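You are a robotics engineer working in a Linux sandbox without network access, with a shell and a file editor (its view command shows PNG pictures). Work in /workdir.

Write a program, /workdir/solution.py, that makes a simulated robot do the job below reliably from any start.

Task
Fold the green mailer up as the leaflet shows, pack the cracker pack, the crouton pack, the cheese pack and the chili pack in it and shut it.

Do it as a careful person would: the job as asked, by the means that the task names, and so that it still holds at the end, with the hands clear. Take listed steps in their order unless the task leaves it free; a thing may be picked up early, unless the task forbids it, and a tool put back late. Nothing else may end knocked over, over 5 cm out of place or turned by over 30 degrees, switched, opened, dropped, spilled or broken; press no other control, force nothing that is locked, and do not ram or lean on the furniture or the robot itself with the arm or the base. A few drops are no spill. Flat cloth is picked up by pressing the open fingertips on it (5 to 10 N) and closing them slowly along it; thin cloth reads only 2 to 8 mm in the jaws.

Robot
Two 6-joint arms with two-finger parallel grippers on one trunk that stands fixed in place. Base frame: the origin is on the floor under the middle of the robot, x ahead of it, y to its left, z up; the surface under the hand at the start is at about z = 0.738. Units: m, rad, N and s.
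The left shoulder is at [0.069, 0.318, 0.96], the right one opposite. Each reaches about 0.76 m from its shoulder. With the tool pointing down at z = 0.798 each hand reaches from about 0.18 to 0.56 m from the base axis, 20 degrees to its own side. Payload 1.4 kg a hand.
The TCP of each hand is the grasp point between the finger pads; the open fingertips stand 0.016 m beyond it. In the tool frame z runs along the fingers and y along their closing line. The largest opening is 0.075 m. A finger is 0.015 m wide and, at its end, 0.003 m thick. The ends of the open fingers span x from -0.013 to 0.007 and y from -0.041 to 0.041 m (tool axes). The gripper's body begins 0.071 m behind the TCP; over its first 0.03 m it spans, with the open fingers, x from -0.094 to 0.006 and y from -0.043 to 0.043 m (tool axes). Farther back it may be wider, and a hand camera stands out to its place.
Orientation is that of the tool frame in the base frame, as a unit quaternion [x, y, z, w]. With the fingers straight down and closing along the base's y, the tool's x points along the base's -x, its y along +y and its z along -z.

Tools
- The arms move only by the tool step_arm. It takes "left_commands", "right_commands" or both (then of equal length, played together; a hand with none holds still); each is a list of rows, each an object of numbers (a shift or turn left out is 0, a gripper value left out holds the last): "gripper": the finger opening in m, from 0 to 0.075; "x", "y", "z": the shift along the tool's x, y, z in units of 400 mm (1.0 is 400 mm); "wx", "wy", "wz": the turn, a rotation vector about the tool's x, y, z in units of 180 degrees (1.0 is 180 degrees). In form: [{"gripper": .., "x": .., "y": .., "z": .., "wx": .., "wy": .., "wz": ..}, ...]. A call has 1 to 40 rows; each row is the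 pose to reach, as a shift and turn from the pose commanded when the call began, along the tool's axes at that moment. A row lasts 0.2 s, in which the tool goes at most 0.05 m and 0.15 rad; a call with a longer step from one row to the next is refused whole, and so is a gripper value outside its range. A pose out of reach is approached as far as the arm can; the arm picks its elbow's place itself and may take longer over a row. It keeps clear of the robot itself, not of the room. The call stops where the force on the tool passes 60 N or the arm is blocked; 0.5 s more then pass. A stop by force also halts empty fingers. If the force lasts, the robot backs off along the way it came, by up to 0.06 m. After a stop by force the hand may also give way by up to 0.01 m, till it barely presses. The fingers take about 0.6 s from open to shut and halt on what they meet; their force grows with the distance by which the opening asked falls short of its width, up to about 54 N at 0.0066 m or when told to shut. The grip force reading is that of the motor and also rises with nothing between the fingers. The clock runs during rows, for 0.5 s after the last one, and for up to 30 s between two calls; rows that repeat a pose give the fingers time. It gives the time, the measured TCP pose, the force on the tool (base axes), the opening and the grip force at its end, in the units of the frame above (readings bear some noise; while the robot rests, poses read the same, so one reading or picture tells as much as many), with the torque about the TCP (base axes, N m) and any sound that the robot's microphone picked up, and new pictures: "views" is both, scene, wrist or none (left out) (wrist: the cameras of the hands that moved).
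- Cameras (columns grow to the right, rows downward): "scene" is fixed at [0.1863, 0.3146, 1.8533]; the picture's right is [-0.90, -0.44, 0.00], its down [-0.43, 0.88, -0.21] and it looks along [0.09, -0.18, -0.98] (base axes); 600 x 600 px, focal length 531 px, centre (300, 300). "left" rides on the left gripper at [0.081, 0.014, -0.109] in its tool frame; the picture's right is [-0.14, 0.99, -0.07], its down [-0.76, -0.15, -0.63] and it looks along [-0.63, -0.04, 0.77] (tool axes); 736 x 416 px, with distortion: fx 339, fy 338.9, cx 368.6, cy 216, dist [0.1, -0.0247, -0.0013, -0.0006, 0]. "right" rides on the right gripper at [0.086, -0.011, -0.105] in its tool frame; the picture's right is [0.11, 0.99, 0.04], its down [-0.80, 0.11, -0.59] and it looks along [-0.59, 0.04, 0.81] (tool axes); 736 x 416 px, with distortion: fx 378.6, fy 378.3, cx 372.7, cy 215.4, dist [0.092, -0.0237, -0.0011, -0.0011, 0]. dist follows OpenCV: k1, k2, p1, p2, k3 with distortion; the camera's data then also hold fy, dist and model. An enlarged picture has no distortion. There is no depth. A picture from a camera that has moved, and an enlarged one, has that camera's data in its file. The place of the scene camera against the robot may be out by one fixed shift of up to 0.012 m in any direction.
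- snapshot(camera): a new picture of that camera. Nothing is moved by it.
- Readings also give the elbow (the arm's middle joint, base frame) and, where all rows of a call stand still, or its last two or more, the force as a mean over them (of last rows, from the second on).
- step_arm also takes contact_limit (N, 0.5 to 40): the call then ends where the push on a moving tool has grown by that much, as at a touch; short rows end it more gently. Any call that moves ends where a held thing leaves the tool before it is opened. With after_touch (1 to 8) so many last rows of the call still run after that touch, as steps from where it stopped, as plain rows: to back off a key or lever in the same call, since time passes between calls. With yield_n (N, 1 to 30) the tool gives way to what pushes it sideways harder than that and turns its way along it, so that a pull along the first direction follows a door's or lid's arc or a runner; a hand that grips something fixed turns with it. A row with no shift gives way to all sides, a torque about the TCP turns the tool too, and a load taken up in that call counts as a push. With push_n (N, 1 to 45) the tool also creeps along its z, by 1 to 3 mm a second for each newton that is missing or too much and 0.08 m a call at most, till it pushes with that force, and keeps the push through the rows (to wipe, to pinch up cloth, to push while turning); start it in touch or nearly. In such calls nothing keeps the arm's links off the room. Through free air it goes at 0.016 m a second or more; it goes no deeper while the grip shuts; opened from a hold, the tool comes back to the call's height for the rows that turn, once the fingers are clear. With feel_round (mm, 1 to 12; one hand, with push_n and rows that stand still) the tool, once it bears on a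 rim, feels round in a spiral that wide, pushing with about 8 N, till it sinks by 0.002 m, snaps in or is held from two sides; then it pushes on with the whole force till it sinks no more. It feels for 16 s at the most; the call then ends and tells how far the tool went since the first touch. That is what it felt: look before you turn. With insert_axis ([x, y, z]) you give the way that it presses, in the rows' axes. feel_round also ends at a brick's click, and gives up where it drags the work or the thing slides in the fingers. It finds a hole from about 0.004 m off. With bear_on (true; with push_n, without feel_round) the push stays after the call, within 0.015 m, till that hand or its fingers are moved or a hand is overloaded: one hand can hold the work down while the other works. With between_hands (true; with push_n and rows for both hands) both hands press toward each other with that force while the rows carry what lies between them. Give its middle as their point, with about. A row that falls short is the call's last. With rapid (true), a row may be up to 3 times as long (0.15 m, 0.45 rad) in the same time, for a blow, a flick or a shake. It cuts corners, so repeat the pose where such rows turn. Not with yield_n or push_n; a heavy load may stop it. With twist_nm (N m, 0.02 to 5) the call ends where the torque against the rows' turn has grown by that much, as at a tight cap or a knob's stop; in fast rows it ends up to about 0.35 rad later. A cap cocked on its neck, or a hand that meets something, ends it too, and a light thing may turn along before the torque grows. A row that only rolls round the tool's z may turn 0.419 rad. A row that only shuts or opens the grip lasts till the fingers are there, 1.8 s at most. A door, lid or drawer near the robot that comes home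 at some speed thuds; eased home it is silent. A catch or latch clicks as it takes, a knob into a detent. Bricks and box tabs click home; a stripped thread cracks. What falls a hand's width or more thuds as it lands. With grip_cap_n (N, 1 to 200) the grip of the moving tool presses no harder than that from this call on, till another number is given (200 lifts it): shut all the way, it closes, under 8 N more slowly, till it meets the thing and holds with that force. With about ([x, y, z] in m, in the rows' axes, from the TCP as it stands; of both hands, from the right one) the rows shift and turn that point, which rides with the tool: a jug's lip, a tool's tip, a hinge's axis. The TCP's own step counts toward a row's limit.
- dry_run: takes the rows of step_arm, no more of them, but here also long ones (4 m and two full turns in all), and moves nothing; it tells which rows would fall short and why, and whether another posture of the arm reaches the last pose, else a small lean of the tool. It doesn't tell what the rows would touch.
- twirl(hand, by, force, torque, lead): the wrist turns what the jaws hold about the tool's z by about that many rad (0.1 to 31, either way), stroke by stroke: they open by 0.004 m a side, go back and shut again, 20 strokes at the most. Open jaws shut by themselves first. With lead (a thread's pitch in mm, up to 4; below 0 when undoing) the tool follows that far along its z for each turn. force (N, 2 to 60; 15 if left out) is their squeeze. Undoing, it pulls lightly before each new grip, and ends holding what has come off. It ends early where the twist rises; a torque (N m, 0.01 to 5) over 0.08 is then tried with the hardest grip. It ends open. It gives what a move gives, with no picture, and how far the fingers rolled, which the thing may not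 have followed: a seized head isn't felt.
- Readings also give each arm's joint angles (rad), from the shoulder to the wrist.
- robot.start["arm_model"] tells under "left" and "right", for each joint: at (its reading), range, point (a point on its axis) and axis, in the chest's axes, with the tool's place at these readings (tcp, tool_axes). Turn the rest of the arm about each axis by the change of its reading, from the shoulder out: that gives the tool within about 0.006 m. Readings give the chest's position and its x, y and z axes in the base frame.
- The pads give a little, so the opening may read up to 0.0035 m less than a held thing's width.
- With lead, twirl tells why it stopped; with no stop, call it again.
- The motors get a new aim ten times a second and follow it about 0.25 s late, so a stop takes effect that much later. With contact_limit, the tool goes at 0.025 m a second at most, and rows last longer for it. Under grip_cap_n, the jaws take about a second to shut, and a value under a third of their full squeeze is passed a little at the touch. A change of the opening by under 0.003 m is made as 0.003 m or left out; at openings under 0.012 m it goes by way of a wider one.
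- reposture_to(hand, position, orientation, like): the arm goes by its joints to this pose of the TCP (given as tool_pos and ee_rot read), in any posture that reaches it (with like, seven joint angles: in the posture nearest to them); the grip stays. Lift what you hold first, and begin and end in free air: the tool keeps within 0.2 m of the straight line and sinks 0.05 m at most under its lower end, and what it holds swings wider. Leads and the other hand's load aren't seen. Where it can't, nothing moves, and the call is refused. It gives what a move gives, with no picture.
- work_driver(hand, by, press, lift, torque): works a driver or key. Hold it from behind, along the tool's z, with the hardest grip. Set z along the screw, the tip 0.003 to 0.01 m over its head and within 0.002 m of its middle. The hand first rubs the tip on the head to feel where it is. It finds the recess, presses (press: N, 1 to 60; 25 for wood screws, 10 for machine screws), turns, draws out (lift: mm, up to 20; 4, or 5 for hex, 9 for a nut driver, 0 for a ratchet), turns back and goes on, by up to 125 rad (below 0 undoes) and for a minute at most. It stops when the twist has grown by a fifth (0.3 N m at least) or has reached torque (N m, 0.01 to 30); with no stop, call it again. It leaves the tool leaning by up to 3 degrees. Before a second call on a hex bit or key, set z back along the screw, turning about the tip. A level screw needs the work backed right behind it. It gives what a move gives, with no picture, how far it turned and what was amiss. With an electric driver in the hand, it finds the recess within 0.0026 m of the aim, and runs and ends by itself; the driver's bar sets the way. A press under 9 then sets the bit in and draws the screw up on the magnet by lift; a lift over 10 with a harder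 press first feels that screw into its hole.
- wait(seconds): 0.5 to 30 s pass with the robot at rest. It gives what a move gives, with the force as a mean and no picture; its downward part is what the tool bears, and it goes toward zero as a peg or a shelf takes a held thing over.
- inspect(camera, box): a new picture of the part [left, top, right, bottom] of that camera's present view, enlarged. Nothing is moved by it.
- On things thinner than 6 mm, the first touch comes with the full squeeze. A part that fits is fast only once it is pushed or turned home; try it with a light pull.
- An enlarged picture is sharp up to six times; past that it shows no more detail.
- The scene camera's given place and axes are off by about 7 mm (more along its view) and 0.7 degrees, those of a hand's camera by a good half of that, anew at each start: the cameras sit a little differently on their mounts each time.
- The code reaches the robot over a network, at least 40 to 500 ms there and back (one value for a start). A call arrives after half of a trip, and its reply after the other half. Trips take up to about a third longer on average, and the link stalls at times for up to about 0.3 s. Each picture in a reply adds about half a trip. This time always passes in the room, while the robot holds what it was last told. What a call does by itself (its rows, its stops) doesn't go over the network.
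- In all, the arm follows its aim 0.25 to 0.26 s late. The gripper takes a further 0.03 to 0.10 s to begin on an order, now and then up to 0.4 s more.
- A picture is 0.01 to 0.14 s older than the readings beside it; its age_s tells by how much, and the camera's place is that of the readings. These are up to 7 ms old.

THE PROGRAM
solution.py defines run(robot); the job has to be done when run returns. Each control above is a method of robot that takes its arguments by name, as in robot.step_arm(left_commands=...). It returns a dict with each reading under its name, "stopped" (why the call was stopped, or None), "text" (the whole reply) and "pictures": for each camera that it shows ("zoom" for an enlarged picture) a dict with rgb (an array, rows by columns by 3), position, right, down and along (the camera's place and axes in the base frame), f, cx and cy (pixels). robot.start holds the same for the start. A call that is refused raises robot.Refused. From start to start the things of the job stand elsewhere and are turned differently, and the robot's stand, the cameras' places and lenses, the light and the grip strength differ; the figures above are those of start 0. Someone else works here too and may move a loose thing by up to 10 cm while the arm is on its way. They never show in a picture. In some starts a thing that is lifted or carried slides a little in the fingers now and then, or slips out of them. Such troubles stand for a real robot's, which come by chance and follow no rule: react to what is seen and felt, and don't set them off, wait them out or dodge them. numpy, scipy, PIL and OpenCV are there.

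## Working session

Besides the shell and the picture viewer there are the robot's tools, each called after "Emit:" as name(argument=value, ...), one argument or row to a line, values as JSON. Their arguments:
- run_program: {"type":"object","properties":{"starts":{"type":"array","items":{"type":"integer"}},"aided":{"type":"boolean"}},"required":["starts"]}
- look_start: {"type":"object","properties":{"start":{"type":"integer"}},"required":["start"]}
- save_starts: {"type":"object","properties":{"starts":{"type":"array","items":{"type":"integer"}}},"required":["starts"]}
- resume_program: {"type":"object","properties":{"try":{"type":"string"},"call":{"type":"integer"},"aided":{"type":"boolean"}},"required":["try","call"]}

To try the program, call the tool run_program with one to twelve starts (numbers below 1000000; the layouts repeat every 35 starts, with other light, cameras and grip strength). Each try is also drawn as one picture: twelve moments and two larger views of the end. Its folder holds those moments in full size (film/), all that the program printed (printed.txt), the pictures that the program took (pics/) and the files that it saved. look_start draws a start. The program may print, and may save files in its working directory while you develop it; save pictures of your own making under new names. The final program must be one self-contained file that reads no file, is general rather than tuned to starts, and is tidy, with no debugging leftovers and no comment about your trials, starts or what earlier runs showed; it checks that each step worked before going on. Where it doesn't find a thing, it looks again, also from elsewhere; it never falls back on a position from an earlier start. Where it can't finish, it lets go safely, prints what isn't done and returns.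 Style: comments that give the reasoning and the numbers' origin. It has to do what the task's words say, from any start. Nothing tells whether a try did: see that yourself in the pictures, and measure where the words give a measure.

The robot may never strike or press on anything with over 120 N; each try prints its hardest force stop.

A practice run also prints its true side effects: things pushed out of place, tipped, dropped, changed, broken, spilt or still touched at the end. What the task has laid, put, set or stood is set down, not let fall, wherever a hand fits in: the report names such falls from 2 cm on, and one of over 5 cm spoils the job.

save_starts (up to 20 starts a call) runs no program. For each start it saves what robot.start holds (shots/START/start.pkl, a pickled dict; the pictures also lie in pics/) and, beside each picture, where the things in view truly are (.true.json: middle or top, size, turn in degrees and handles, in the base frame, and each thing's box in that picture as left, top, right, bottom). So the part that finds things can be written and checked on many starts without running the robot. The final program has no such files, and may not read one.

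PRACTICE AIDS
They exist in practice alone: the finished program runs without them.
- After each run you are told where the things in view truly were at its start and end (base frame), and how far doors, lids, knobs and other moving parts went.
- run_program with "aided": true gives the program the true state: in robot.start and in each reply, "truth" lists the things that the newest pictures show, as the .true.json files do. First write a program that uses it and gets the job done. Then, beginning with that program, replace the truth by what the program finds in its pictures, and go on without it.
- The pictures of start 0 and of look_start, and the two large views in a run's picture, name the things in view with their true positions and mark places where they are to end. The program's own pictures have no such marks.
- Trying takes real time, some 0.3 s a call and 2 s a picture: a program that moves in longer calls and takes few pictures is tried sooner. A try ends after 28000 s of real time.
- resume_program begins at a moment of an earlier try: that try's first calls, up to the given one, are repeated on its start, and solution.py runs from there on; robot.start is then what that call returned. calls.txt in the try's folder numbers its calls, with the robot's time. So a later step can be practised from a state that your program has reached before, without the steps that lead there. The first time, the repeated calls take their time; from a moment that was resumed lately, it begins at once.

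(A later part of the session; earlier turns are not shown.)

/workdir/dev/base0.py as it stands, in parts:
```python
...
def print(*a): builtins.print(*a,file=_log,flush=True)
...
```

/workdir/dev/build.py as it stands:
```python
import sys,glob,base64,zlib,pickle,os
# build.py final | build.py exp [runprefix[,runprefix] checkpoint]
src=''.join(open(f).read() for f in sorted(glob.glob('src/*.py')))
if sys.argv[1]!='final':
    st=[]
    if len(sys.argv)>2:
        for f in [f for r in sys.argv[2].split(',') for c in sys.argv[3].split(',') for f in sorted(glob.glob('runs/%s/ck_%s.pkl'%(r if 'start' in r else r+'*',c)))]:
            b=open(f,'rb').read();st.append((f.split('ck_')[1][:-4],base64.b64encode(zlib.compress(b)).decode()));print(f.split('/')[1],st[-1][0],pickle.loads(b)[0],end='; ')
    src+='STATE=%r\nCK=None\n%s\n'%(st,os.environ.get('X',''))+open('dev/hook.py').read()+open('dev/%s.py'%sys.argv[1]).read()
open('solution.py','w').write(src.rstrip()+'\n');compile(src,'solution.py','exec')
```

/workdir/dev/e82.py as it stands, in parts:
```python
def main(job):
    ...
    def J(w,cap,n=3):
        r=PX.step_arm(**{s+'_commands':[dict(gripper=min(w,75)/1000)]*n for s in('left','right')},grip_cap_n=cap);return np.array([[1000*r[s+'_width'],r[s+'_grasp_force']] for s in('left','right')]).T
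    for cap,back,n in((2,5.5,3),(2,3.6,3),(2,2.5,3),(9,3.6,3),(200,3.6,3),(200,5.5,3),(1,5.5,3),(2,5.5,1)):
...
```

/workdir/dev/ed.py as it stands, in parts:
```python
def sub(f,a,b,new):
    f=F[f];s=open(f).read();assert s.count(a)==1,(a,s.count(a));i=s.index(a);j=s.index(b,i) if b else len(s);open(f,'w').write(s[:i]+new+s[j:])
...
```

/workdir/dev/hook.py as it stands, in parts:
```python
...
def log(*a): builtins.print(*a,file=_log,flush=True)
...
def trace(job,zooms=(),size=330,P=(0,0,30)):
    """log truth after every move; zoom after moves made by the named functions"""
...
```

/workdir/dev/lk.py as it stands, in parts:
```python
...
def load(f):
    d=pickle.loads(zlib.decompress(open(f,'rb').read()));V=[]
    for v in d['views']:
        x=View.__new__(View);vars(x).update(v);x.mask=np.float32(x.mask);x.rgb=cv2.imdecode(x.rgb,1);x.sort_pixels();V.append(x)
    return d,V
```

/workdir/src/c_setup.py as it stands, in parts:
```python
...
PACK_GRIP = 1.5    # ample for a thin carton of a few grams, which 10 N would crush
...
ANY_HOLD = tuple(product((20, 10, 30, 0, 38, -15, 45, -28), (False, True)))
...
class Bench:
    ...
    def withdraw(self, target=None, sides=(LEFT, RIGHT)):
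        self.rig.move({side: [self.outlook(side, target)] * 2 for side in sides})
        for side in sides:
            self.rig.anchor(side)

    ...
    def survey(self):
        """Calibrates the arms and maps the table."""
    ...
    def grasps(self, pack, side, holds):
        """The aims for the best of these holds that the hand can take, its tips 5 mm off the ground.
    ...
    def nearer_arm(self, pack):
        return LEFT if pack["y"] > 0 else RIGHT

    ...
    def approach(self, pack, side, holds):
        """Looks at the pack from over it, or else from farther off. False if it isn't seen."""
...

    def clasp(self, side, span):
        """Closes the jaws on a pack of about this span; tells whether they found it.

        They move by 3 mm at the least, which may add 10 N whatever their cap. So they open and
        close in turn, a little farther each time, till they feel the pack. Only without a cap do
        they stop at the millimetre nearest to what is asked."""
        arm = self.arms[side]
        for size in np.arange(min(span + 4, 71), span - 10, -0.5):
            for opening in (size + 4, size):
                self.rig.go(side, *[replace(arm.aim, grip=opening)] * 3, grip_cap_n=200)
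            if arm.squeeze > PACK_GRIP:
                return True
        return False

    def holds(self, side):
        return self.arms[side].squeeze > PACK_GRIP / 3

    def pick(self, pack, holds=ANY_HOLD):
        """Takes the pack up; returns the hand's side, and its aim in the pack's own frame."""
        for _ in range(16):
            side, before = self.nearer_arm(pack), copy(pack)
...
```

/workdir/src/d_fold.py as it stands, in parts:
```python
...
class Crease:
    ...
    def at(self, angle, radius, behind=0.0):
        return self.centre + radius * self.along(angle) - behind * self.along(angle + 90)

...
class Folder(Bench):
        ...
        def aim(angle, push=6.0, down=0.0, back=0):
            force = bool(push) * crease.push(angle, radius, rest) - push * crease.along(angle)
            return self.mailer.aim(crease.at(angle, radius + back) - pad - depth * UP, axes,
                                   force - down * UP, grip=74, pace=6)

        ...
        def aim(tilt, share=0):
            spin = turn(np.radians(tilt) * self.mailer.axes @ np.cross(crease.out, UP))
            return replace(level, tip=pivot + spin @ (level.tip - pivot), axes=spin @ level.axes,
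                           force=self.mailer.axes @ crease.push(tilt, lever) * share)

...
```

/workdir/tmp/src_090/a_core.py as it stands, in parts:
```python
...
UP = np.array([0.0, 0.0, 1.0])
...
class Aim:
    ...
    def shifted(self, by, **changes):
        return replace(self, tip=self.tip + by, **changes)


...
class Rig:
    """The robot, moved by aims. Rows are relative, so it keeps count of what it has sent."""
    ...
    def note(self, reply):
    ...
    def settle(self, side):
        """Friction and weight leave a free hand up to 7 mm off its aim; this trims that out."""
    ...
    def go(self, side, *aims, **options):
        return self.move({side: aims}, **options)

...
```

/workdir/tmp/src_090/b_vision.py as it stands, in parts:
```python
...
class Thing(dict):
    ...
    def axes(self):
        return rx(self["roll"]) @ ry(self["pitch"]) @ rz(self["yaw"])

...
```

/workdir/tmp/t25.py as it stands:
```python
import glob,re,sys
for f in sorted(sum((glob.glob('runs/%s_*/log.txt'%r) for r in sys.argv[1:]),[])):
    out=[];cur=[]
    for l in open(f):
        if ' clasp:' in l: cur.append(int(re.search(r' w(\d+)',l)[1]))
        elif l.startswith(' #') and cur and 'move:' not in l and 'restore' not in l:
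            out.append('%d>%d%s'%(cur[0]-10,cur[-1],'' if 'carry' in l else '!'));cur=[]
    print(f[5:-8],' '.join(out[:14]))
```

Emit:
run_program(
  starts=[86,11],
  aided=true,
)

```text
start 86: the program ran to its end; ended at 885 s after 601 calls; force stops 0; side effects: none; picture: runs/095_start86/film.png
truly, at the start (base frame, m): green mailer middle [0.312, 0.136, 0.74], turned -101.0 degrees; cracker pack middle [0.366, -0.297, 0.747], turned -48.0 degrees; green mailer inside top [0.316, 0.136, 0.741], turned -101.0 degrees; crouton pack middle [0.381, 0.626, 0.747], turned 43.0 degrees; cheese pack middle [0.371, -0.161, 0.747], turned -171.0 degrees; chili pack middle [0.429, 0.488, 0.746], turned 34.0 degrees; green mailer right outer wall middle [0.286, 0.004, 0.74], turned to 0.0 degrees (shut 90.0, open 0.0); green mailer right wall top middle [0.279, -0.03, 0.74], turned to 0.0 degrees (shut 90.0, open 0.0); green mailer right inner wall middle [0.272, -0.064, 0.74], turned to 0.0 degrees (shut 90.0, open 0.0); green mailer right front ear middle [0.195, 0.028, 0.74], turned to -0.0 degrees (shut 90.0, open 0.0); green mailer right back ear middle [0.379, -0.008, 0.74], turned to 0.0 degrees (shut 90.0, open 0.0); green mailer front wall middle [0.218, 0.155, 0.74], turned to 0.0 degrees (shut 90.0, open 0.0); green mailer left front ear middle [0.244, 0.281, 0.74], turned to -0.0 degrees (shut 90.0, open 0.0); green mailer back wall middle [0.406, 0.118, 0.74], turned to -0.0 degrees (shut 90.0, open 0.0); green mailer left outer wall middle [0.338, 0.269, 0.74], turned to 0.0 degrees (shut 90.0, open 0.0); green mailer left wall top middle [0.345, 0.303, 0.74], turned to 0.0 degrees (shut 90.0, open 0.0)
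truly, at the end (base frame, m): green mailer middle [0.312, 0.136, 0.74], turned -101.0 degrees; cracker pack middle [0.366, -0.297, 0.747], turned -48.0 degrees; green mailer inside top [0.316, 0.136, 0.741], turned -101.0 degrees; crouton pack middle [0.381, 0.626, 0.747], turned 43.0 degrees; cheese pack middle [0.371, -0.161, 0.747], turned -171.0 degrees; chili pack middle [0.429, 0.488, 0.746], turned 34.0 degrees; green mailer right outer wall middle [0.286, 0.004, 0.74], turned to 0.0 degrees (shut 90.0, open 0.0); green mailer right wall top middle [0.279, -0.03, 0.74], turned to 0.0 degrees (shut 90.0, open 0.0); green mailer right inner wall middle [0.272, -0.064, 0.74], turned to 0.0 degrees (shut 90.0, open 0.0); green mailer right front ear middle [0.195, 0.028, 0.74], turned to -0.0 degrees (shut 90.0, open 0.0); green mailer right back ear middle [0.379, -0.008, 0.74], turned to 0.0 degrees (shut 90.0, open 0.0); green mailer front wall middle [0.218, 0.155, 0.74], turned to 0.0 degrees (shut 90.0, open 0.0); green mailer left front ear middle [0.244, 0.281, 0.74], turned to -0.0 degrees (shut 90.0, open 0.0); green mailer back wall middle [0.406, 0.118, 0.74], turned to -0.0 degrees (shut 90.0, open 0.0); green mailer left outer wall middle [0.338, 0.269, 0.74], turned to 0.0 degrees (shut 90.0, open 0.0); green mailer left wall top middle [0.345, 0.303, 0.74], turned to 0.0 degrees (shut 90.0, open 0.0)
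truly, parts that move: green mailer right outer wall turns from 90 (shut) to 0 (open) degrees: 0 at the start, 0 to 0 on the way, 0 at the end; green mailer right wall top turns from 90 (shut) to 0 (open) degrees: 0 at the start, 0 to 0 on the way, 0 at the end; green mailer right inner wall turns from 90 (shut) to 0 (open) degrees: 0 at the start, 0 to 0 on the way, 0 at the end; green mailer right front ear turns from 90 (shut) to 0 (open) degrees: -0 at the start, -0 to -0 on the way, -0 at the end; green mailer right back ear turns from 90 (shut) to 0 (open) degrees: 0 at the start, 0 to 0 on the way, 0 at the end; green mailer front wall turns from 90 (shut) to 0 (open) degrees: 0 at the start, 0 to 0 on the way, 0 at the end; green mailer left front ear turns from 90 (shut) to 0 (open) degrees: -0 at the start, -0 to -0 on the way, -0 at the end; green mailer back wall turns from 90 (shut) to 0 (open) degrees: -0 at the start, -0 to -0 on the way, -0 at the end

start 11: the program ran to its end; ended at 832 s after 601 calls; force stops 0; side effects: none; picture: runs/095_start11/film.png
truly, at the start (base frame, m): green mailer middle [0.366, 0.016, 0.745], turned -122.0 degrees; cracker pack middle [0.679, 0.123, 0.752], turned 146.0 degrees; green mailer inside top [0.369, 0.014, 0.747], turned -122.0 degrees; crouton pack middle [0.444, -0.319, 0.752], turned -148.0 degrees; cheese pack middle [0.315, -0.267, 0.753], turned 27.0 degrees; chili pack middle [0.549, 0.426, 0.752], turned 119.0 degrees; green mailer right outer wall middle [0.295, -0.099, 0.745], turned to 0.0 degrees (shut 90.0, open 0.0); green mailer left front ear middle [0.353, 0.175, 0.745], turned to -0.0 degrees (shut 90.0, open 0.0); green mailer right wall top middle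 [0.277, -0.129, 0.745], turned to 0.0 degrees (shut 90.0, open 0.0); green mailer right back ear middle [0.379, -0.143, 0.745], turned to 0.0 degrees (shut 90.0, open 0.0); green mailer right inner wall middle [0.259, -0.158, 0.745], turned to 0.0 degrees (shut 90.0, open 0.0); green mailer left outer wall middle [0.437, 0.131, 0.745], turned to 0.0 degrees (shut 90.0, open 0.0); green mailer left wall top middle [0.455, 0.161, 0.745], turned to 0.0 degrees (shut 90.0, open 0.0); green mailer right front ear middle [0.218, -0.044, 0.745], turned to -0.0 degrees (shut 90.0, open 0.0); green mailer left inner wall middle [0.473, 0.19, 0.745], turned to 0.0 degrees (shut 90.0, open 0.0); green mailer front wall middle [0.285, 0.066, 0.745], turned to 0.0 degrees (shut 90.0, open 0.0)
truly, at the end (base frame, m): green mailer middle [0.366, 0.016, 0.745], turned -122.0 degrees; cracker pack middle [0.679, 0.123, 0.752], turned 146.0 degrees; green mailer inside top [0.369, 0.014, 0.747], turned -122.0 degrees; crouton pack middle [0.444, -0.319, 0.752], turned -148.0 degrees; cheese pack middle [0.315, -0.267, 0.753], turned 27.0 degrees; chili pack middle [0.549, 0.426, 0.752], turned 119.0 degrees; green mailer right outer wall middle [0.295, -0.099, 0.745], turned to 0.0 degrees (shut 90.0, open 0.0); green mailer left front ear middle [0.353, 0.175, 0.745], turned to -0.0 degrees (shut 90.0, open 0.0); green mailer right wall top middle [0.277, -0.129, 0.745], turned to 0.0 degrees (shut 90.0, open 0.0); green mailer right back ear middle [0.379, -0.143, 0.745], turned to 0.0 degrees (shut 90.0, open 0.0); green mailer right inner wall middle [0.259, -0.158, 0.745], turned to 0.0 degrees (shut 90.0, open 0.0); green mailer left outer wall middle [0.437, 0.131, 0.745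], turned to 0.0 degrees (shut 90.0, open 0.0); green mailer left wall top middle [0.455, 0.161, 0.745], turned to 0.0 degrees (shut 90.0, open 0.0); green mailer right front ear middle [0.218, -0.044, 0.745], turned to -0.0 degrees (shut 90.0, open 0.0); green mailer left inner wall middle [0.473, 0.19, 0.745], turned to 0.0 degrees (shut 90.0, open 0.0); green mailer front wall middle [0.285, 0.066, 0.745], turned to 0.0 degrees (shut 90.0, open 0.0)
truly, parts that move: green mailer right outer wall turns from 90 (shut) to 0 (open) degrees: 0 at the start, 0 to 0 on the way, 0 at the end; green mailer left front ear turns from 90 (shut) to 0 (open) degrees: -0 at the start, -0 to -0 on the way, -0 at the end; green mailer right wall top turns from 90 (shut) to 0 (open) degrees: 0 at the start, 0 to 0 on the way, 0 at the end; green mailer right back ear turns from 90 (shut) to 0 (open) degrees: 0 at the start, 0 to 0 on the way, 0 at the end; green mailer right inner wall turns from 90 (shut) to 0 (open) degrees: 0 at the start, 0 to 0 on the way, 0 at the end; green mailer left outer wall turns from 90 (shut) to 0 (open) degrees: 0 at the start, 0 to 0 on the way, 0 at the end; green mailer left wall top turns from 90 (shut) to 0 (open) degrees: 0 at the start, 0 to 0 on the way, 0 at the end; green mailer right front ear turns from 90 (shut) to 0 (open) degrees: -0 at the start, -0 to -0 on the way, -0 at the end
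```

```bash
cd /workdir && python3 - <<'E'
import numpy as np,glob
from collections import Counter
D=np.vstack([np.load(f) for f in glob.glob('runs/095_*/D.npy')])
for a in np.arange(.5,6.2,.25):
    k=(D[:,2]>=a)&(D[:,2]<a+.25);print('%.2f'%a,sorted(Counter(np.round(D[k,3]).astype(int).tolist()).items()))
print()
for a in np.arange(3.5,7.5,.25):
    k=(D[:,0]>=a)&(D[:,0]<a+.25);print('%.2f'%a,sorted(Counter(np.round(D[k,1]).astype(int).tolist()).items()))
print(np.percentile(D[:,3]-np.round(D[:,3]),[0,1,10,50,90,99,100]),np.percentile(D[:,1]-np.round(D[:,1]),[0,1,10,50,90,99,100]))
E
```

```text
0.50 [(0, 45), (1, 1)]
0.75 [(0, 27), (1, 10), (2, 1), (3, 16)]
1.00 [(0, 12), (1, 8), (2, 1), (3, 26)]
1.25 [(0, 1), (1, 15), (3, 37)]
1.50 [(1, 14), (2, 1), (3, 51)]
1.75 [(1, 3), (3, 48), (4, 3)]
2.00 [(1, 3), (3, 27), (4, 9)]
2.25 [(3, 45), (4, 13)]
2.50 [(3, 37), (4, 5)]
2.75 [(3, 41), (4, 10)]
3.00 [(3, 46), (4, 6)]
3.25 [(3, 44), (4, 4)]
3.50 [(3, 45), (4, 6), (6, 2)]
3.75 [(3, 15), (4, 11), (6, 23)]
4.00 [(3, 1), (4, 10), (6, 44)]
4.25 [(4, 6), (6, 44)]
4.50 [(4, 9), (6, 40)]
4.75 [(4, 8), (6, 47), (7, 4)]
5.00 [(6, 41), (7, 4)]
5.25 [(6, 47), (7, 5)]
5.50 [(6, 39), (7, 8)]
5.75 [(6, 45), (7, 6)]
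6.00 [(6, 35), (7, 5)]

3.50 [(3, 42), (4, 202)]
3.75 [(3, 8), (4, 214)]
4.00 [(2, 1), (3, 9), (4, 236)]
4.25 [(3, 9), (4, 196), (5, 34)]
4.50 [(4, 1), (5, 11)]
4.75 [(5, 19)]
5.00 [(5, 12)]
5.25 [(5, 19), (6, 5)]
5.50 [(5, 2), (6, 15)]
5.75 [(6, 15)]
6.00 [(6, 18)]
6.25 [(6, 15), (7, 2)]
6.50 [(6, 3), (7, 25)]
6.75 [(7, 22)]
7.00 [(7, 15), (8, 1)]
7.25 [(7, 7), (8, 2)]
[-0.5 -0.3 -0.1  0.   0.1  0.2  0.5] [-4.00000000e-01 -2.00000000e-01 -2.00000000e-01  7.10542736e-15
  1.00000000e-01  2.00000000e-01  4.00000000e-01]
```

```bash
cd /workdir && cat dev/ed.py && python3 - <<'E'
exec(open('dev/ed.py').read())
sub('c','    def clasp(self','    def holds(self','''    def clasp(self, side, span):
        """Closes the jaws on a pack of about this span; tells whether they found it.

        They move by 3 mm at the least, which may add 10 N whatever their cap. So they open and
        close in turn, 1 mm farther each time, till they feel the pack. Asked to close by 4.5 mm,
        they make two such steps or one of 4 mm, so they never go more than 6."""
        def jaws(opening):
            self.rig.go(side, *[replace(arm.aim, grip=opening)] * 3, grip_cap_n=PACK_GRIP + 0.5)

        arm, size = self.arms[side], min(span + 4, 69)
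        jaws(size + 6)
        for _ in range(30):
            jaws(arm.width - (4.5 if arm.width > size + 5.5 else 3))
            size = min(size, arm.width - 1)
            if arm.squeeze > PACK_GRIP or size < span - 10:
                break
            jaws(size + 6)
        return arm.squeeze > PACK_GRIP

''')
E
cat > dev/e86.py <<'E'
def main(job):
    job.survey()
    dice=np.random.default_rng(1)
    W=[];note=Rig.note
    def nt(self,r):
        W.append([(1000*r[s+'_width'],r[s+'_grasp_force']) for s in('left','right')]);return note(self,r)
    Rig.note=nt
    for pack in job.packs:
        side=job.nearer_arm(pack);arm=job.arms[side];s=arm.name
        for end in ((True,False) if pack['length']<67 else (False,)):
            for _ in range(3): job.approach(pack,side,ANY_HOLD)
            G=job.grasps(pack,side,[(20,end)])
            if not G: continue
            g=max(G,key=lambda aim: np.trace(aim.axes.T @ arm.aim.axes))
            job.rig.go(side,g.shifted(40*UP,swing=True),g.shifted(24*UP));job.rig.settle(side);job.rig.go(side,replace(g,pace=10),g)
            n,t=min(((n,t) for n,t in PX.T.items() if n.endswith('pack')),key=lambda p:np.linalg.norm(np.array(p[1]['centre'])*1000-pack.at(0,0,8)))
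            span=1000*t['size'][0 if end else 1];R=[];J=[]
            for trial in range(9):
                W.clear();ok=job.clasp(side,span-dice.uniform(1,2));F=arm.squeeze;w=arm.width
                d=np.minimum.accumulate([x[side>0][0] for x in W]);J+=(-np.diff(d))[d[1:]<span+1].tolist()
                a=arm.aim;job.rig.go(side,a.shifted(15*UP,pace=15));F2=arm.squeeze;job.rig.go(side,replace(a,pace=8),a)
                R.append('%.1f/%.1f/%.1f@%.1f'%(F,F2,arm.squeeze,span-w))
                if w<span-5: break
            log(n[:5],s[0],'end' if end else 'side',*R,'J',np.sort(J)[::-1][:3])
            job.rig.go(side,g,g,g,g.shifted(60*UP))
        job.withdraw()
E
python3 dev/build.py e86
```

```text
def sub(f,a,b,new):
    f=F[f];s=open(f).read();assert s.count(a)==1,(a,s.count(a));i=s.index(a);j=s.index(b,i) if b else len(s);open(f,'w').write(s[:i]+new+s[j:])
def rep(f,a,b):
    f=F[f];s=open(f).read();assert s.count(a)==1,(a,s.count(a));open(f,'w').write(s.replace(a,b))
import glob
F={x[4]:x for x in glob.glob('src/*.py')};F['h']='dev/hook.py'
```

Emit:
run_program(
  starts=[86,11,7,43],
  aided=true,
)

```text
start 86: the program ran to its end; ended at 1441 s after 1032 calls; force stops 0; side effects: none; picture: runs/096_start86/film.png
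truly, at the start (base frame, m): green mailer middle [0.312, 0.136, 0.74], turned -101.0 degrees; cracker pack middle [0.366, -0.297, 0.747], turned -48.0 degrees; green mailer inside top [0.316, 0.136, 0.741], turned -101.0 degrees; crouton pack middle [0.381, 0.626, 0.747], turned 43.0 degrees; cheese pack middle [0.371, -0.161, 0.747], turned -171.0 degrees; chili pack middle [0.429, 0.488, 0.746], turned 34.0 degrees; green mailer right outer wall middle [0.286, 0.004, 0.74], turned to 0.0 degrees (shut 90.0, open 0.0); green mailer right wall top middle [0.279, -0.03, 0.74], turned to 0.0 degrees (shut 90.0, open 0.0); green mailer right inner wall middle [0.272, -0.064, 0.74], turned to 0.0 degrees (shut 90.0, open 0.0); green mailer right front ear middle [0.195, 0.028, 0.74], turned to -0.0 degrees (shut 90.0, open 0.0); green mailer right back ear middle [0.379, -0.008, 0.74], turned to 0.0 degrees (shut 90.0, open 0.0); green mailer front wall middle [0.218, 0.155, 0.74], turned to 0.0 degrees (shut 90.0, open 0.0); green mailer left front ear middle [0.244, 0.281, 0.74], turned to -0.0 degrees (shut 90.0, open 0.0); green mailer back wall middle [0.406, 0.118, 0.74], turned to -0.0 degrees (shut 90.0, open 0.0); green mailer left outer wall middle [0.338, 0.269, 0.74], turned to 0.0 degrees (shut 90.0, open 0.0); green mailer left wall top middle [0.345, 0.303, 0.74], turned to 0.0 degrees (shut 90.0, open 0.0)
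truly, at the end (base frame, m): green mailer middle [0.312, 0.136, 0.74], turned -101.0 degrees; cracker pack middle [0.368, -0.298, 0.747], turned -47.0 degrees; green mailer inside top [0.316, 0.136, 0.741], turned -101.0 degrees; crouton pack middle [0.38, 0.624, 0.747], turned 42.0 degrees; cheese pack middle [0.379, -0.16, 0.747], turned -170.0 degrees; chili pack middle [0.431, 0.489, 0.746], turned 34.0 degrees; green mailer front wall middle [0.218, 0.155, 0.74], turned to 0.0 degrees (shut 90.0, open 0.0); green mailer left front ear middle [0.244, 0.281, 0.74], turned to -0.0 degrees (shut 90.0, open 0.0); green mailer left outer wall middle [0.338, 0.269, 0.74], turned to 0.0 degrees (shut 90.0, open 0.0); green mailer left wall top middle [0.345, 0.303, 0.74], turned to 0.0 degrees (shut 90.0, open 0.0); green mailer right inner wall middle [0.272, -0.064, 0.74], turned to 0.0 degrees (shut 90.0, open 0.0); green mailer left inner wall middle [0.351, 0.337, 0.74], turned to 0.0 degrees (shut 90.0, open 0.0); green mailer back wall middle [0.406, 0.118, 0.74], turned to -0.0 degrees (shut 90.0, open 0.0); green mailer right wall top middle [0.279, -0.03, 0.74], turned to 0.0 degrees (shut 90.0, open 0.0); green mailer right front ear middle [0.195, 0.028, 0.74], turned to -0.0 degrees (shut 90.0, open 0.0); green mailer left back ear middle [0.429, 0.245, 0.74], turned to 0.0 degrees (shut 90.0, open 0.0)
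truly, parts that move: green mailer right outer wall turns from 90 (shut) to 0 (open) degrees: 0 at the start, 0 to 0 on the way, 0 at the end; green mailer right wall top turns from 90 (shut) to 0 (open) degrees: 0 at the start, 0 to 0 on the way, 0 at the end; green mailer right inner wall turns from 90 (shut) to 0 (open) degrees: 0 at the start, 0 to 0 on the way, 0 at the end; green mailer right front ear turns from 90 (shut) to 0 (open) degrees: -0 at the start, -0 to -0 on the way, -0 at the end; green mailer right back ear turns from 90 (shut) to 0 (open) degrees: 0 at the start, 0 to 0 on the way, 0 at the end; green mailer front wall turns from 90 (shut) to 0 (open) degrees: 0 at the start, 0 to 0 on the way, 0 at the end; green mailer left front ear turns from 90 (shut) to 0 (open) degrees: -0 at the start, -0 to -0 on the way, -0 at the end; green mailer back wall turns from 90 (shut) to 0 (open) degrees: -0 at the start, -0 to -0 on the way, -0 at the end

start 11: the program ran to its end; ended at 1045 s after 804 calls; force stops 0; side effects: tb chili broken; picture: runs/096_start11/film.png
truly, at the start (base frame, m): green mailer middle [0.366, 0.016, 0.745], turned -122.0 degrees; cracker pack middle [0.679, 0.123, 0.752], turned 146.0 degrees; green mailer inside top [0.369, 0.014, 0.747], turned -122.0 degrees; crouton pack middle [0.444, -0.319, 0.752], turned -148.0 degrees; cheese pack middle [0.315, -0.267, 0.753], turned 27.0 degrees; chili pack middle [0.549, 0.426, 0.752], turned 119.0 degrees; green mailer right outer wall middle [0.295, -0.099, 0.745], turned to 0.0 degrees (shut 90.0, open 0.0); green mailer left front ear middle [0.353, 0.175, 0.745], turned to -0.0 degrees (shut 90.0, open 0.0); green mailer right wall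 top middle [0.277, -0.129, 0.745], turned to 0.0 degrees (shut 90.0, open 0.0); green mailer right back ear middle [0.379, -0.143, 0.745], turned to 0.0 degrees (shut 90.0, open 0.0); green mailer right inner wall middle [0.259, -0.158, 0.745], turned to 0.0 degrees (shut 90.0, open 0.0); green mailer left outer wall middle [0.437, 0.131, 0.745], turned to 0.0 degrees (shut 90.0, open 0.0); green mailer left wall top middle [0.455, 0.161, 0.745], turned to 0.0 degrees (shut 90.0, open 0.0); green mailer right front ear middle [0.218, -0.044, 0.745], turned to -0.0 degrees (shut 90.0, open 0.0); green mailer left inner wall middle [0.473, 0.19, 0.745], turned to 0.0 degrees (shut 90.0, open 0.0); green mailer front wall middle [0.285, 0.066, 0.745], turned to 0.0 degrees (shut 90.0, open 0.0)
truly, at the end (base frame, m): green mailer middle [0.366, 0.016, 0.745], turned -122.0 degrees; cracker pack middle [0.679, 0.123, 0.752], turned 146.0 degrees; green mailer inside top [0.369, 0.014, 0.747], turned -122.0 degrees; crouton pack middle [0.448, -0.316, 0.752], turned -147.0 degrees; cheese pack middle [0.326, -0.266, 0.753], turned 28.0 degrees; chili pack middle [0.562, 0.425, 0.752], turned 119.0 degrees; green mailer right inner wall middle [0.259, -0.158, 0.745], turned to 0.0 degrees (shut 90.0, open 0.0); green mailer right wall top middle [0.277, -0.129, 0.745], turned to 0.0 degrees (shut 90.0, open 0.0); green mailer right outer wall middle [0.295, -0.099, 0.745], turned to 0.0 degrees (shut 90.0, open 0.0); green mailer left front ear middle [0.353, 0.175, 0.745], turned to -0.0 degrees (shut 90.0, open 0.0); green mailer front wall middle [0.285, 0.066, 0.745], turned to 0.0 degrees (shut 90.0, open 0.0); green mailer right front ear middle [0.218, -0.044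, 0.745], turned to -0.0 degrees (shut 90.0, open 0.0); green mailer right back ear middle [0.379, -0.143, 0.745], turned to 0.0 degrees (shut 90.0, open 0.0); green mailer left outer wall middle [0.437, 0.131, 0.745], turned to 0.0 degrees (shut 90.0, open 0.0); green mailer left wall top middle [0.455, 0.161, 0.745], turned to 0.0 degrees (shut 90.0, open 0.0); green mailer left inner wall middle [0.473, 0.19, 0.745], turned to 0.0 degrees (shut 90.0, open 0.0)
truly, parts that move: green mailer right outer wall turns from 90 (shut) to 0 (open) degrees: 0 at the start, 0 to 0 on the way, 0 at the end; green mailer left front ear turns from 90 (shut) to 0 (open) degrees: -0 at the start, -0 to -0 on the way, -0 at the end; green mailer right wall top turns from 90 (shut) to 0 (open) degrees: 0 at the start, 0 to 0 on the way, 0 at the end; green mailer right back ear turns from 90 (shut) to 0 (open) degrees: 0 at the start, 0 to 0 on the way, 0 at the end; green mailer right inner wall turns from 90 (shut) to 0 (open) degrees: 0 at the start, 0 to 0 on the way, 0 at the end; green mailer left outer wall turns from 90 (shut) to 0 (open) degrees: 0 at the start, 0 to 0 on the way, 0 at the end; green mailer left wall top turns from 90 (shut) to 0 (open) degrees: 0 at the start, 0 to 0 on the way, 0 at the end; green mailer right front ear turns from 90 (shut) to 0 (open) degrees: -0 at the start, -0 to -0 on the way, -0 at the end

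start 7: the program ran to its end; ended at 915 s after 615 calls; force stops 0; side effects: none; picture: runs/096_start7/film.png
truly, at the start (base frame, m): green mailer middle [0.343, 0.227, 0.733], turned -67.0 degrees; cracker pack middle [0.202, 0.55, 0.741], turned 14.0 degrees; green mailer inside top [0.347, 0.229, 0.735], turned -67.0 degrees; crouton pack middle [0.59, -0.014, 0.741], turned -62.0 degrees; cheese pack middle [0.442, 0.56, 0.741], turned -60.0 degrees; chili pack middle [0.425, -0.139, 0.739], turned 126.0 degrees; green mailer right front ear middle [0.307, 0.072, 0.733], turned to -0.0 degrees (shut 90.0, open 0.0); green mailer right wall top middle [0.41, 0.071, 0.733], turned to 0.0 degrees (shut 90.0, open 0.0); green mailer right inner wall middle [0.423, 0.039, 0.733], turned to 0.0 degrees (shut 90.0, open 0.0); green mailer right outer wall middle [0.396, 0.103, 0.733], turned to 0.0 degrees (shut 90.0, open 0.0); green mailer front wall middle [0.256, 0.19, 0.733], turned to 0.0 degrees (shut 90.0, open 0.0); wooden taster spoon middle [0.124, 0.867, 0.782], turned -100.0 degrees; dome lid middle [0.213, 0.849, 0.74], turned 64.0 degrees; green mailer left inner wall middle [0.263, 0.415, 0.733], turned to 0.0 degrees (shut 90.0, open 0.0); green mailer right back ear middle [0.48, 0.146, 0.733], turned to 0.0 degrees (shut 90.0, open 0.0); green mailer left wall top middle [0.277, 0.384, 0.733], turned to 0.0 degrees (shut 90.0, open 0.0)
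truly, at the end (base frame, m): green mailer middle [0.343, 0.227, 0.733], turned -67.0 degrees; cracker pack middle [0.202, 0.55, 0.741], turned 14.0 degrees; green mailer inside top [0.347, 0.229, 0.735], turned -67.0 degrees; crouton pack middle [0.59, -0.014, 0.741], turned -62.0 degrees; cheese pack middle [0.441, 0.55, 0.741], turned -61.0 degrees; chili pack middle [0.431, -0.14, 0.739], turned 126.0 degrees; green mailer front wall middle [0.256, 0.19, 0.733], turned to 0.0 degrees (shut 90.0, open 0.0); green mailer left front ear middle [0.206, 0.309, 0.733], turned to -0.0 degrees (shut 90.0, open 0.0); green mailer left outer wall middle [0.29, 0.352, 0.733], turned to 0.0 degrees (shut 90.0, open 0.0); green mailer left wall top middle [0.277, 0.384, 0.733], turned to 0.0 degrees (shut 90.0, open 0.0); green mailer back wall middle [0.431, 0.265, 0.733], turned to -0.0 degrees (shut 90.0, open 0.0); green mailer left inner wall middle [0.263, 0.415, 0.733], turned to 0.0 degrees (shut 90.0, open 0.0); green mailer left back ear middle [0.38, 0.383, 0.733], turned to 0.0 degrees (shut 90.0, open 0.0); green mailer right front ear middle [0.307, 0.072, 0.733], turned to -0.0 degrees (shut 90.0, open 0.0); green mailer right outer wall middle [0.396, 0.103, 0.733], turned to 0.0 degrees (shut 90.0, open 0.0); green mailer right wall top middle [0.41, 0.071, 0.733], turned to 0.0 degrees (shut 90.0, open 0.0)
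truly, parts that move: green mailer right front ear turns from 90 (shut) to 0 (open) degrees: -0 at the start, -0 to -0 on the way, -0 at the end; green mailer right wall top turns from 90 (shut) to 0 (open) degrees: 0 at the start, 0 to 0 on the way, 0 at the end; green mailer right inner wall turns from 90 (shut) to 0 (open) degrees: 0 at the start, 0 to 0 on the way, 0 at the end; green mailer right outer wall turns from 90 (shut) to 0 (open) degrees: 0 at the start, 0 to 0 on the way, 0 at the end; green mailer front wall turns from 90 (shut) to 0 (open) degrees: 0 at the start, 0 to 0 on the way, 0 at the end; green mailer left inner wall turns from 90 (shut) to 0 (open) degrees: 0 at the start, 0 to 0 on the way, 0 at the end; green mailer right back ear turns from 90 (shut) to 0 (open) degrees: 0 at the start, 0 to 0 on the way, 0 at the end; green mailer left wall top turns from 90 (shut) to 0 (open) degrees: 0 at the start, 0 to 0 on the way, 0 at the end

start 43: the program ran to its end; ended at 1347 s after 946 calls; force stops 0; side effects: none; picture: runs/096_start43/film.png
truly, at the start (base frame, m): green mailer middle [0.374, 0.178, 0.75], turned -50.0 degrees; cracker pack middle [0.361, -0.101, 0.757], turned 89.0 degrees; green mailer inside top [0.377, 0.18, 0.751], turned -50.0 degrees; crouton pack middle [0.461, 0.555, 0.757], turned -126.0 degrees; cheese pack middle [0.566, 0.522, 0.757], turned -176.0 degrees; chili pack middle [0.421, -0.282, 0.757], turned 89.0 degrees; green mailer left inner wall middle [0.243, 0.334, 0.75], turned to 0.0 degrees (shut 90.0, open 0.0); green mailer left wall top middle [0.265, 0.308, 0.75], turned to 0.0 degrees (shut 90.0, open 0.0); green mailer left outer wall middle [0.287, 0.281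, 0.75], turned to 0.0 degrees (shut 90.0, open 0.0); green mailer left back ear middle [0.363, 0.337, 0.75], turned to 0.0 degrees (shut 90.0, open 0.0); green mailer front wall middle [0.301, 0.116, 0.75], turned to 0.0 degrees (shut 90.0, open 0.0); green mailer right front ear middle [0.384, 0.018, 0.75], turned to -0.0 degrees (shut 90.0, open 0.0); green mailer left front ear middle [0.219, 0.216, 0.75], turned to -0.0 degrees (shut 90.0, open 0.0); green mailer left lid wing middle [0.446, 0.389, 0.75], turned to 0.0 degrees (shut 90.0, open 0.0); green mailer back wall middle [0.447, 0.239, 0.75], turned to -0.0 degrees (shut 90.0, open 0.0); green mailer right outer wall middle [0.461, 0.074, 0.75], turned to 0.0 degrees (shut 90.0, open 0.0)
truly, at the end (base frame, m): green mailer middle [0.374, 0.178, 0.75], turned -50.0 degrees; cracker pack middle [0.361, -0.099, 0.757], turned 89.0 degrees; green mailer inside top [0.377, 0.18, 0.751], turned -50.0 degrees; crouton pack middle [0.463, 0.557, 0.757], turned -126.0 degrees; cheese pack middle [0.567, 0.517, 0.757], turned -177.0 degrees; chili pack middle [0.428, -0.284, 0.757], turned 87.0 degrees; green mailer left front ear middle [0.219, 0.216, 0.75], turned to -0.0 degrees (shut 90.0, open 0.0); green mailer left outer wall middle [0.287, 0.281, 0.75], turned to 0.0 degrees (shut 90.0, open 0.0); green mailer left wall top middle [0.265, 0.308, 0.75], turned to 0.0 degrees (shut 90.0, open 0.0); green mailer front wall middle [0.301, 0.116, 0.75], turned to 0.0 degrees (shut 90.0, open 0.0); green mailer left inner wall middle [0.243, 0.334, 0.75], turned to 0.0 degrees (shut 90.0, open 0.0); green mailer left back ear middle [0.363, 0.337, 0.75], turned to 0.0 degrees (shut 90.0, open 0.0); green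 mailer back wall middle [0.447, 0.239, 0.75], turned to -0.0 degrees (shut 90.0, open 0.0); green mailer right front ear middle [0.384, 0.018, 0.75], turned to -0.0 degrees (shut 90.0, open 0.0); green mailer left lid wing middle [0.446, 0.389, 0.75], turned to 0.0 degrees (shut 90.0, open 0.0); green mailer right outer wall middle [0.461, 0.074, 0.75], turned to 0.0 degrees (shut 90.0, open 0.0)
truly, parts that move: green mailer left inner wall turns from 90 (shut) to 0 (open) degrees: 0 at the start, 0 to 0 on the way, 0 at the end; green mailer left wall top turns from 90 (shut) to 0 (open) degrees: 0 at the start, 0 to 0 on the way, 0 at the end; green mailer left outer wall turns from 90 (shut) to 0 (open) degrees: 0 at the start, 0 to 0 on the way, 0 at the end; green mailer left back ear turns from 90 (shut) to 0 (open) degrees: 0 at the start, 0 to 0 on the way, 0 at the end; green mailer front wall turns from 90 (shut) to 0 (open) degrees: 0 at the start, 0 to 0 on the way, 0 at the end; green mailer right front ear turns from 90 (shut) to 0 (open) degrees: -0 at the start, -0 to -0 on the way, -0 at the end; green mailer left front ear turns from 90 (shut) to 0 (open) degrees: -0 at the start, -0 to -0 on the way, -0 at the end; green mailer left lid wing turns from 90 (shut) to 0 (open) degrees: 0 at the start, 0 to 0 on the way, 0 at the end
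```

```bash
cd /workdir && for d in runs/096_*; do echo == $d; grep -v '^   >' $d/log.txt; grep -c '^   >' $d/log.txt; done
```

```text
== runs/096_start11
chili l end 2.3/1.9/2.2@1.4 1.8/1.7/1.5@0.9 2.1/1.6/1.2@1.4 1.6/1.4/1.7@1.4 2.5/2.1/2.2@1.6 1.8/1.4/1.4@5.2 J [1.2 1.  1. ]
chili l side 3.0/2.8/2.7@1.6 1.9/1.8/1.0@1.2 2.9/1.2/1.4@0.7 2.6/2.7/1.0@0.7 2.8/2.2/2.1@1.2 2.6/3.2/1.1@0.4 1.9/2.0/0.5@0.4 2.2/2.3/1.8@1.4 1.9/2.2/2.6@0.9 J [1.2 1.2 1. ]
chees r end 2.6/2.1/1.8@0.6 3.3/3.5/3.3@0.9 0.0/0.1/0.0@-8.0 4.1/3.9/3.8@0.9 3.2/3.1/3.6@0.9 4.0/3.4/4.0@0.9 3.0/3.4/3.0@0.9 4.4/4.6/3.9@0.9 1.9/1.5/1.7@0.6 J [1.2 1.2 1. ]
chees r side 4.3/4.3/4.1@0.8 4.0/4.0/4.3@0.8 2.0/1.5/1.7@0.6 4.2/4.0/4.0@0.8 1.6/2.2/2.0@0.6 3.9/3.8/3.7@0.8 3.6/3.6/3.7@0.8 1.6/1.9/2.0@0.6 3.2/3.1/2.8@0.8 J [1.2 1.2 1.2]
crout r side 2.5/2.1/2.7@1.2 1.6/2.1/2.9@0.0 2.7/2.4/1.5@0.7 2.5/3.0/2.0@0.2 2.1/2.2/2.4@0.0 2.0/2.3/1.7@0.7 1.8/2.1/2.0@0.2 1.9/1.8/1.3@-0.2 1.8/1.9/0.6@0.2 J [1.2 1.2 1. ]
real 931 cpu 26 MB 268
0
== runs/096_start43
crout l side 2.4/1.8/1.9@1.6 1.7/1.5/2.0@0.6 1.7/1.2/0.9@1.0 1.9/1.8/1.6@1.3 2.6/2.5/2.0@1.6 2.7/2.7/3.0@1.9 2.2/1.8/1.6@1.6 3.0/3.2/3.0@1.0 2.1/2.3/2.3@1.6 J [1.3 1.  1. ]
chees l side 2.7/2.8/2.5@0.4 4.4/3.9/4.1@0.4 1.8/1.4/1.3@0.1 4.2/4.1/4.0@0.4 3.6/3.9/4.1@0.4 3.2/3.0/2.5@0.4 1.6/0.6/0.2@0.1 4.0/3.7/2.8@0.4 3.2/3.1/3.7@0.4 J [1.2 1.2 1. ]
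crack r side 3.0/2.9/3.4@1.6 2.1/2.0/2.3@1.0 2.4/2.2/2.3@1.3 1.7/1.8/1.7@1.0 0.1/0.0/0.0@-8.0 1.7/1.5/1.8@0.6 2.0/3.1/2.9@1.3 0.0/0.1/0.0@-7.7 2.8/2.6/2.6@1.3 J [1.3 1.  1. ]
chili r end 2.2/3.4/2.7@1.4 2.9/2.9/2.7@1.4 4.1/3.7/4.2@2.0 2.7/2.1/2.2@1.1 1.8/1.5/1.5@0.8 1.7/2.1/1.8@1.1 2.8/2.6/2.4@1.1 1.8/0.9/1.6@0.8 2.3/2.1/2.5@1.1 J [1. 1. 1.]
chili r side 2.5/2.4/2.0@0.4 2.1/1.5/2.1@0.4 2.9/2.8/2.2@0.8 1.9/1.4/1.5@0.1 2.6/2.4/2.1@0.8 1.9/1.6/1.4@0.4 2.6/2.1/2.4@0.8 0.1/0.0/0.1@-8.2 2.5/3.0/2.8@0.8 J [1. 1. 1.]
real 1158 cpu 25 MB 268
0
== runs/096_start7
chees l end 3.0/2.6/2.1@0.6 2.8/2.6/3.2@0.6 2.0/2.2/1.9@0.6 3.6/3.5/3.8@0.6 3.5/3.7/3.9@0.6 2.0/0.1/0.1@-3.6 2.7/2.4/2.2@0.6 3.7/4.1/4.3@0.6 2.3/2.0/2.0@0.6 J [1.3 1.3 1.3]
chees l side 3.9/3.8/4.1@0.2 2.4/2.9/2.6@0.2 4.1/3.5/3.8@0.5 4.0/4.3/4.4@0.5 4.4/3.7/3.6@0.5 3.0/2.8/3.1@0.2 2.7/2.8/3.0@0.2 2.2/1.5/2.3@0.2 2.2/2.4/2.0@0.2 J [1.3 1.2 1. ]
chili r end 3.0/2.7/2.9@1.0 1.6/1.9/1.7@0.6 2.6/2.6/2.4@0.6 3.0/2.3/2.2@0.6 2.3/2.5/1.5@0.6 1.9/0.7/1.5@0.3 1.8/2.0/2.4@0.6 2.2/2.6/2.5@0.6 2.1/2.4/2.8@0.6 J [1. 1. 1.]
chili r side 2.0/1.4/1.4@0.6 1.7/2.1/2.2@0.9 2.9/2.4/2.7@0.9 2.2/3.3/2.6@0.9 2.4/2.7/2.2@0.9 3.0/3.1/3.1@0.9 3.1/2.9/3.0@0.9 2.0/2.8/3.2@0.9 1.8/1.5/1.7@0.6 J [1.3 1.3 1.2]
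real 799 cpu 22 MB 263
0
== runs/096_start86
chili l end 2.0/1.6/1.8@2.1 4.4/4.0/4.6@3.7 2.3/2.1/1.4@2.3 2.2/2.6/1.6@2.3 1.9/1.4/1.9@2.1 1.6/0.9/1.7@2.1 9.4/1.2/1.8@0.7 1.9/1.9/1.9@2.3 1.9/0.8/1.4@2.1 J [1.1 1.1 1.1]
chili l side 2.7/2.8/2.8@0.5 2.5/2.0/2.7@1.8 0.1/0.0/0.1@-7.9 2.4/2.9/3.1@1.0 2.0/2.9/2.5@0.5 2.6/2.5/2.5@-0.1 1.8/1.0/0.7@0.7 1.9/2.9/2.9@0.5 1.6/1.6/1.2@1.5 J [1.3 1.1 1.1]
chees r end 2.2/2.0/2.1@0.4 1.8/1.0/1.3@0.2 2.4/2.0/2.5@0.4 2.9/3.3/3.2@0.7 3.7/3.4/4.1@0.7 3.5/4.0/3.6@0.7 3.2/3.4/3.3@0.7 3.5/3.6/3.8@0.7 2.0/1.9/2.3@0.4 J [1.1 1.1 1.1]
chees r side 2.1/2.8/2.5@-0.2 3.0/3.8/3.4@0.1 3.3/4.0/3.4@0.1 3.1/3.2/3.1@0.1 3.5/2.9/3.5@0.1 3.7/2.7/3.8@0.1 3.7/3.7/4.1@0.1 4.1/3.2/3.6@0.1 3.6/3.9/3.9@0.1 J [1.1 0.8 0.8]
crack r side 2.4/2.4/2.1@1.3 1.7/1.5/1.3@1.0 2.1/1.2/1.9@1.0 1.6/1.4/1.0@0.7 1.8/1.1/1.7@1.0 1.8/2.7/2.0@1.3 2.2/2.4/1.3@-0.1 2.4/2.1/2.0@1.3 2.3/2.5/1.5@-0.1 J [1.1 1.1 1.1]
crout l side 3.3/1.0/1.9@1.0 4.5/0.5/0.0@3.7 2.7/1.8/2.4@2.9 1.8/2.1/2.6@1.5 2.1/0.2/0.8@1.0 2.6/2.8/2.5@1.0 2.7/1.6/2.1@2.3 1.6/2.3/1.9@2.6 1.9/1.8/2.0@2.9 J [2.2 1.1 1.1]
real 1308 cpu 27 MB 271
0
```

```bash
cd /workdir && cat src/e_pack.py; grep -h "left the tool" runs/090_*/log.txt | wc -l; for s in 70 71 72 74 75 76 77 84 86 87 88; do echo $s $(grep -c ' carry:' runs/090_start$s/log.txt) $(grep -c 'set_down:9' runs/090_start$s/log.txt); done; python3 tmp/t25.py 090
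```

```text
# ---------------------------------------------------------------- packing

class Packer(Folder):
    """Lays the packs flat in the tray, their lengths along it: the larger two at the back and
    the smaller two before them. That leaves room at the walls for the lid's wings and flap."""

    def berth(self, pack, side, column):
        """The aim that sets the pack down. Even the longest then ends 9 mm short of the wing.

        The hand leans toward the robot, or its wrist would meet the standing lid: in the back
        row by tilting the pack on its front edge. There it also leans to its own side, so that
        its pads hold the pack 3 mm that way from the tips."""
        if pack["endwise"]:
            return self.mailer.aim((37 * column, -21, BOARD + 5), rx(20) @ downward(-90))
        edge = (42 * column - 3 * side, 57 - pack["width"], BOARD)
        return self.mailer.aim(edge + rx(20) @ (0, pack["width"] / 2, 5),
                               rx(20) @ ry(20 * side) @ downward(90 * side - 90))

    def stow(self, pack, column):
        """Carries the pack to its berth and marks it as stowed, unless it slips out on the way."""
        def hover(x, **more):
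            tip = self.mailer.at(x, -25 * pack["endwise"], 88)
            return replace(self.berth(pack, side, column), tip=tip, pace=25, **more)

        side, _ = self.pick(pack, [(20, pack["endwise"])])
        arm = self.arms[side]
        rise = 80 if distance(pack, self.mailer) < 200 else 25
        if not (self.carry(pack, side, arm.aim.shifted(rise * UP), hover(210 * side, swing=True))
                and self.carry(pack, side, *[hover(40 * column)] * 2)):
            return
        self.measure([self.rig.view(hand) for hand in self.arms])
        berth = self.berth(pack, side, column)
        if not self.carry(pack, side, hover(40 * column),
                          *[berth.shifted(self.mailer.axes @ (0, -6, 28), pace=15)] * 2):
            return
        self.rig.settle(side)
        self.set_down(side, berth, arm.width + 12)
        self.rig.go(side, hover(40 * column, grip=arm.aim.grip), hover(190 * side, grip=arm.aim.grip))
        pack.update(x=berth.tip[0], y=berth.tip[1], yaw=self.mailer["yaw"], stowed=True)

    def covers_floor(self, pack, views):
        """Whether some view shows mostly other than green board where the pack is to lie."""
        shapes = [pack.draw(view) * view.free for view in views]
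        return any(np.sum(shape * (1 - view.mask)) > 0.55 * shape.sum() > 100
                   for shape, view in zip(shapes, views))

    def put_in(self, pack, column):
        for _ in range(6):
            pack["stowed"] = False
            if not self.in_tray(pack):
                self.square_up(45)
            try:
                self.stow(pack, column)
            except Trouble:
                if self.load or not self.in_tray(pack):
                    raise
                print("A pack slipped over the tray and can't be taken up again; it stays where it fell.")
                pack["fallen"] = True
            for side in self.arms:
                self.let_go(side)
            views = self.look(also=("lid",))
            if pack["fallen"] or pack["stowed"] and self.covers_floor(pack, views):
                return
        raise Trouble("a pack won't stay in the fingers")

    def pack_up(self):
        self.packs.sort(key=lambda pack: -pack.area)
        for endwise, row in enumerate((self.packs[:2], self.packs[2:])):
            for column, pack in zip((LEFT, RIGHT), sorted(row, key=lambda pack: -pack["y"])):
                pack["endwise"] = endwise
                self.put_in(pack, column)


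6
70 4 2
71 20 6
72 22 7
74 20 6
75 24 8
76 20 6
77 22 7
84 22 7
86 10 3
87 24 8
88 22 7
090_start70 35>34 47>45
090_start71 47>46 37>35 47>45 47>46 50>50 62>64
090_start72 41>39 50>47 41>42 47>48 49>48 60>60 59>56
090_start74 44>44 41>37 50>48 50>48 55>53 61>63
090_start75 47>44 50>49 50>50 50>49 50>50 56>57 56>57 62>64
090_start76 37>37 53>50 50>49 50>49 56>60 53>53
090_start77 38>38 46>45 47>41! 47>46 48>45 47>45 62>63 56>57
090_start84 44>44 47>44 41>41 47>44 44>44 56>55 56>58
090_start86 41>42 47>44 46>44 55>49! 55>49! 56>48! 56>49! 54>49! 56>49! 54>49! 56>49! 54>48! 56>49! 56>48!
090_start87 38>37 41>44 52>49 49>50 50>48 50>50 54>53 61>62
090_start88 47>46 56>57 43>39 47>45 47>47 59>57 55>57
```

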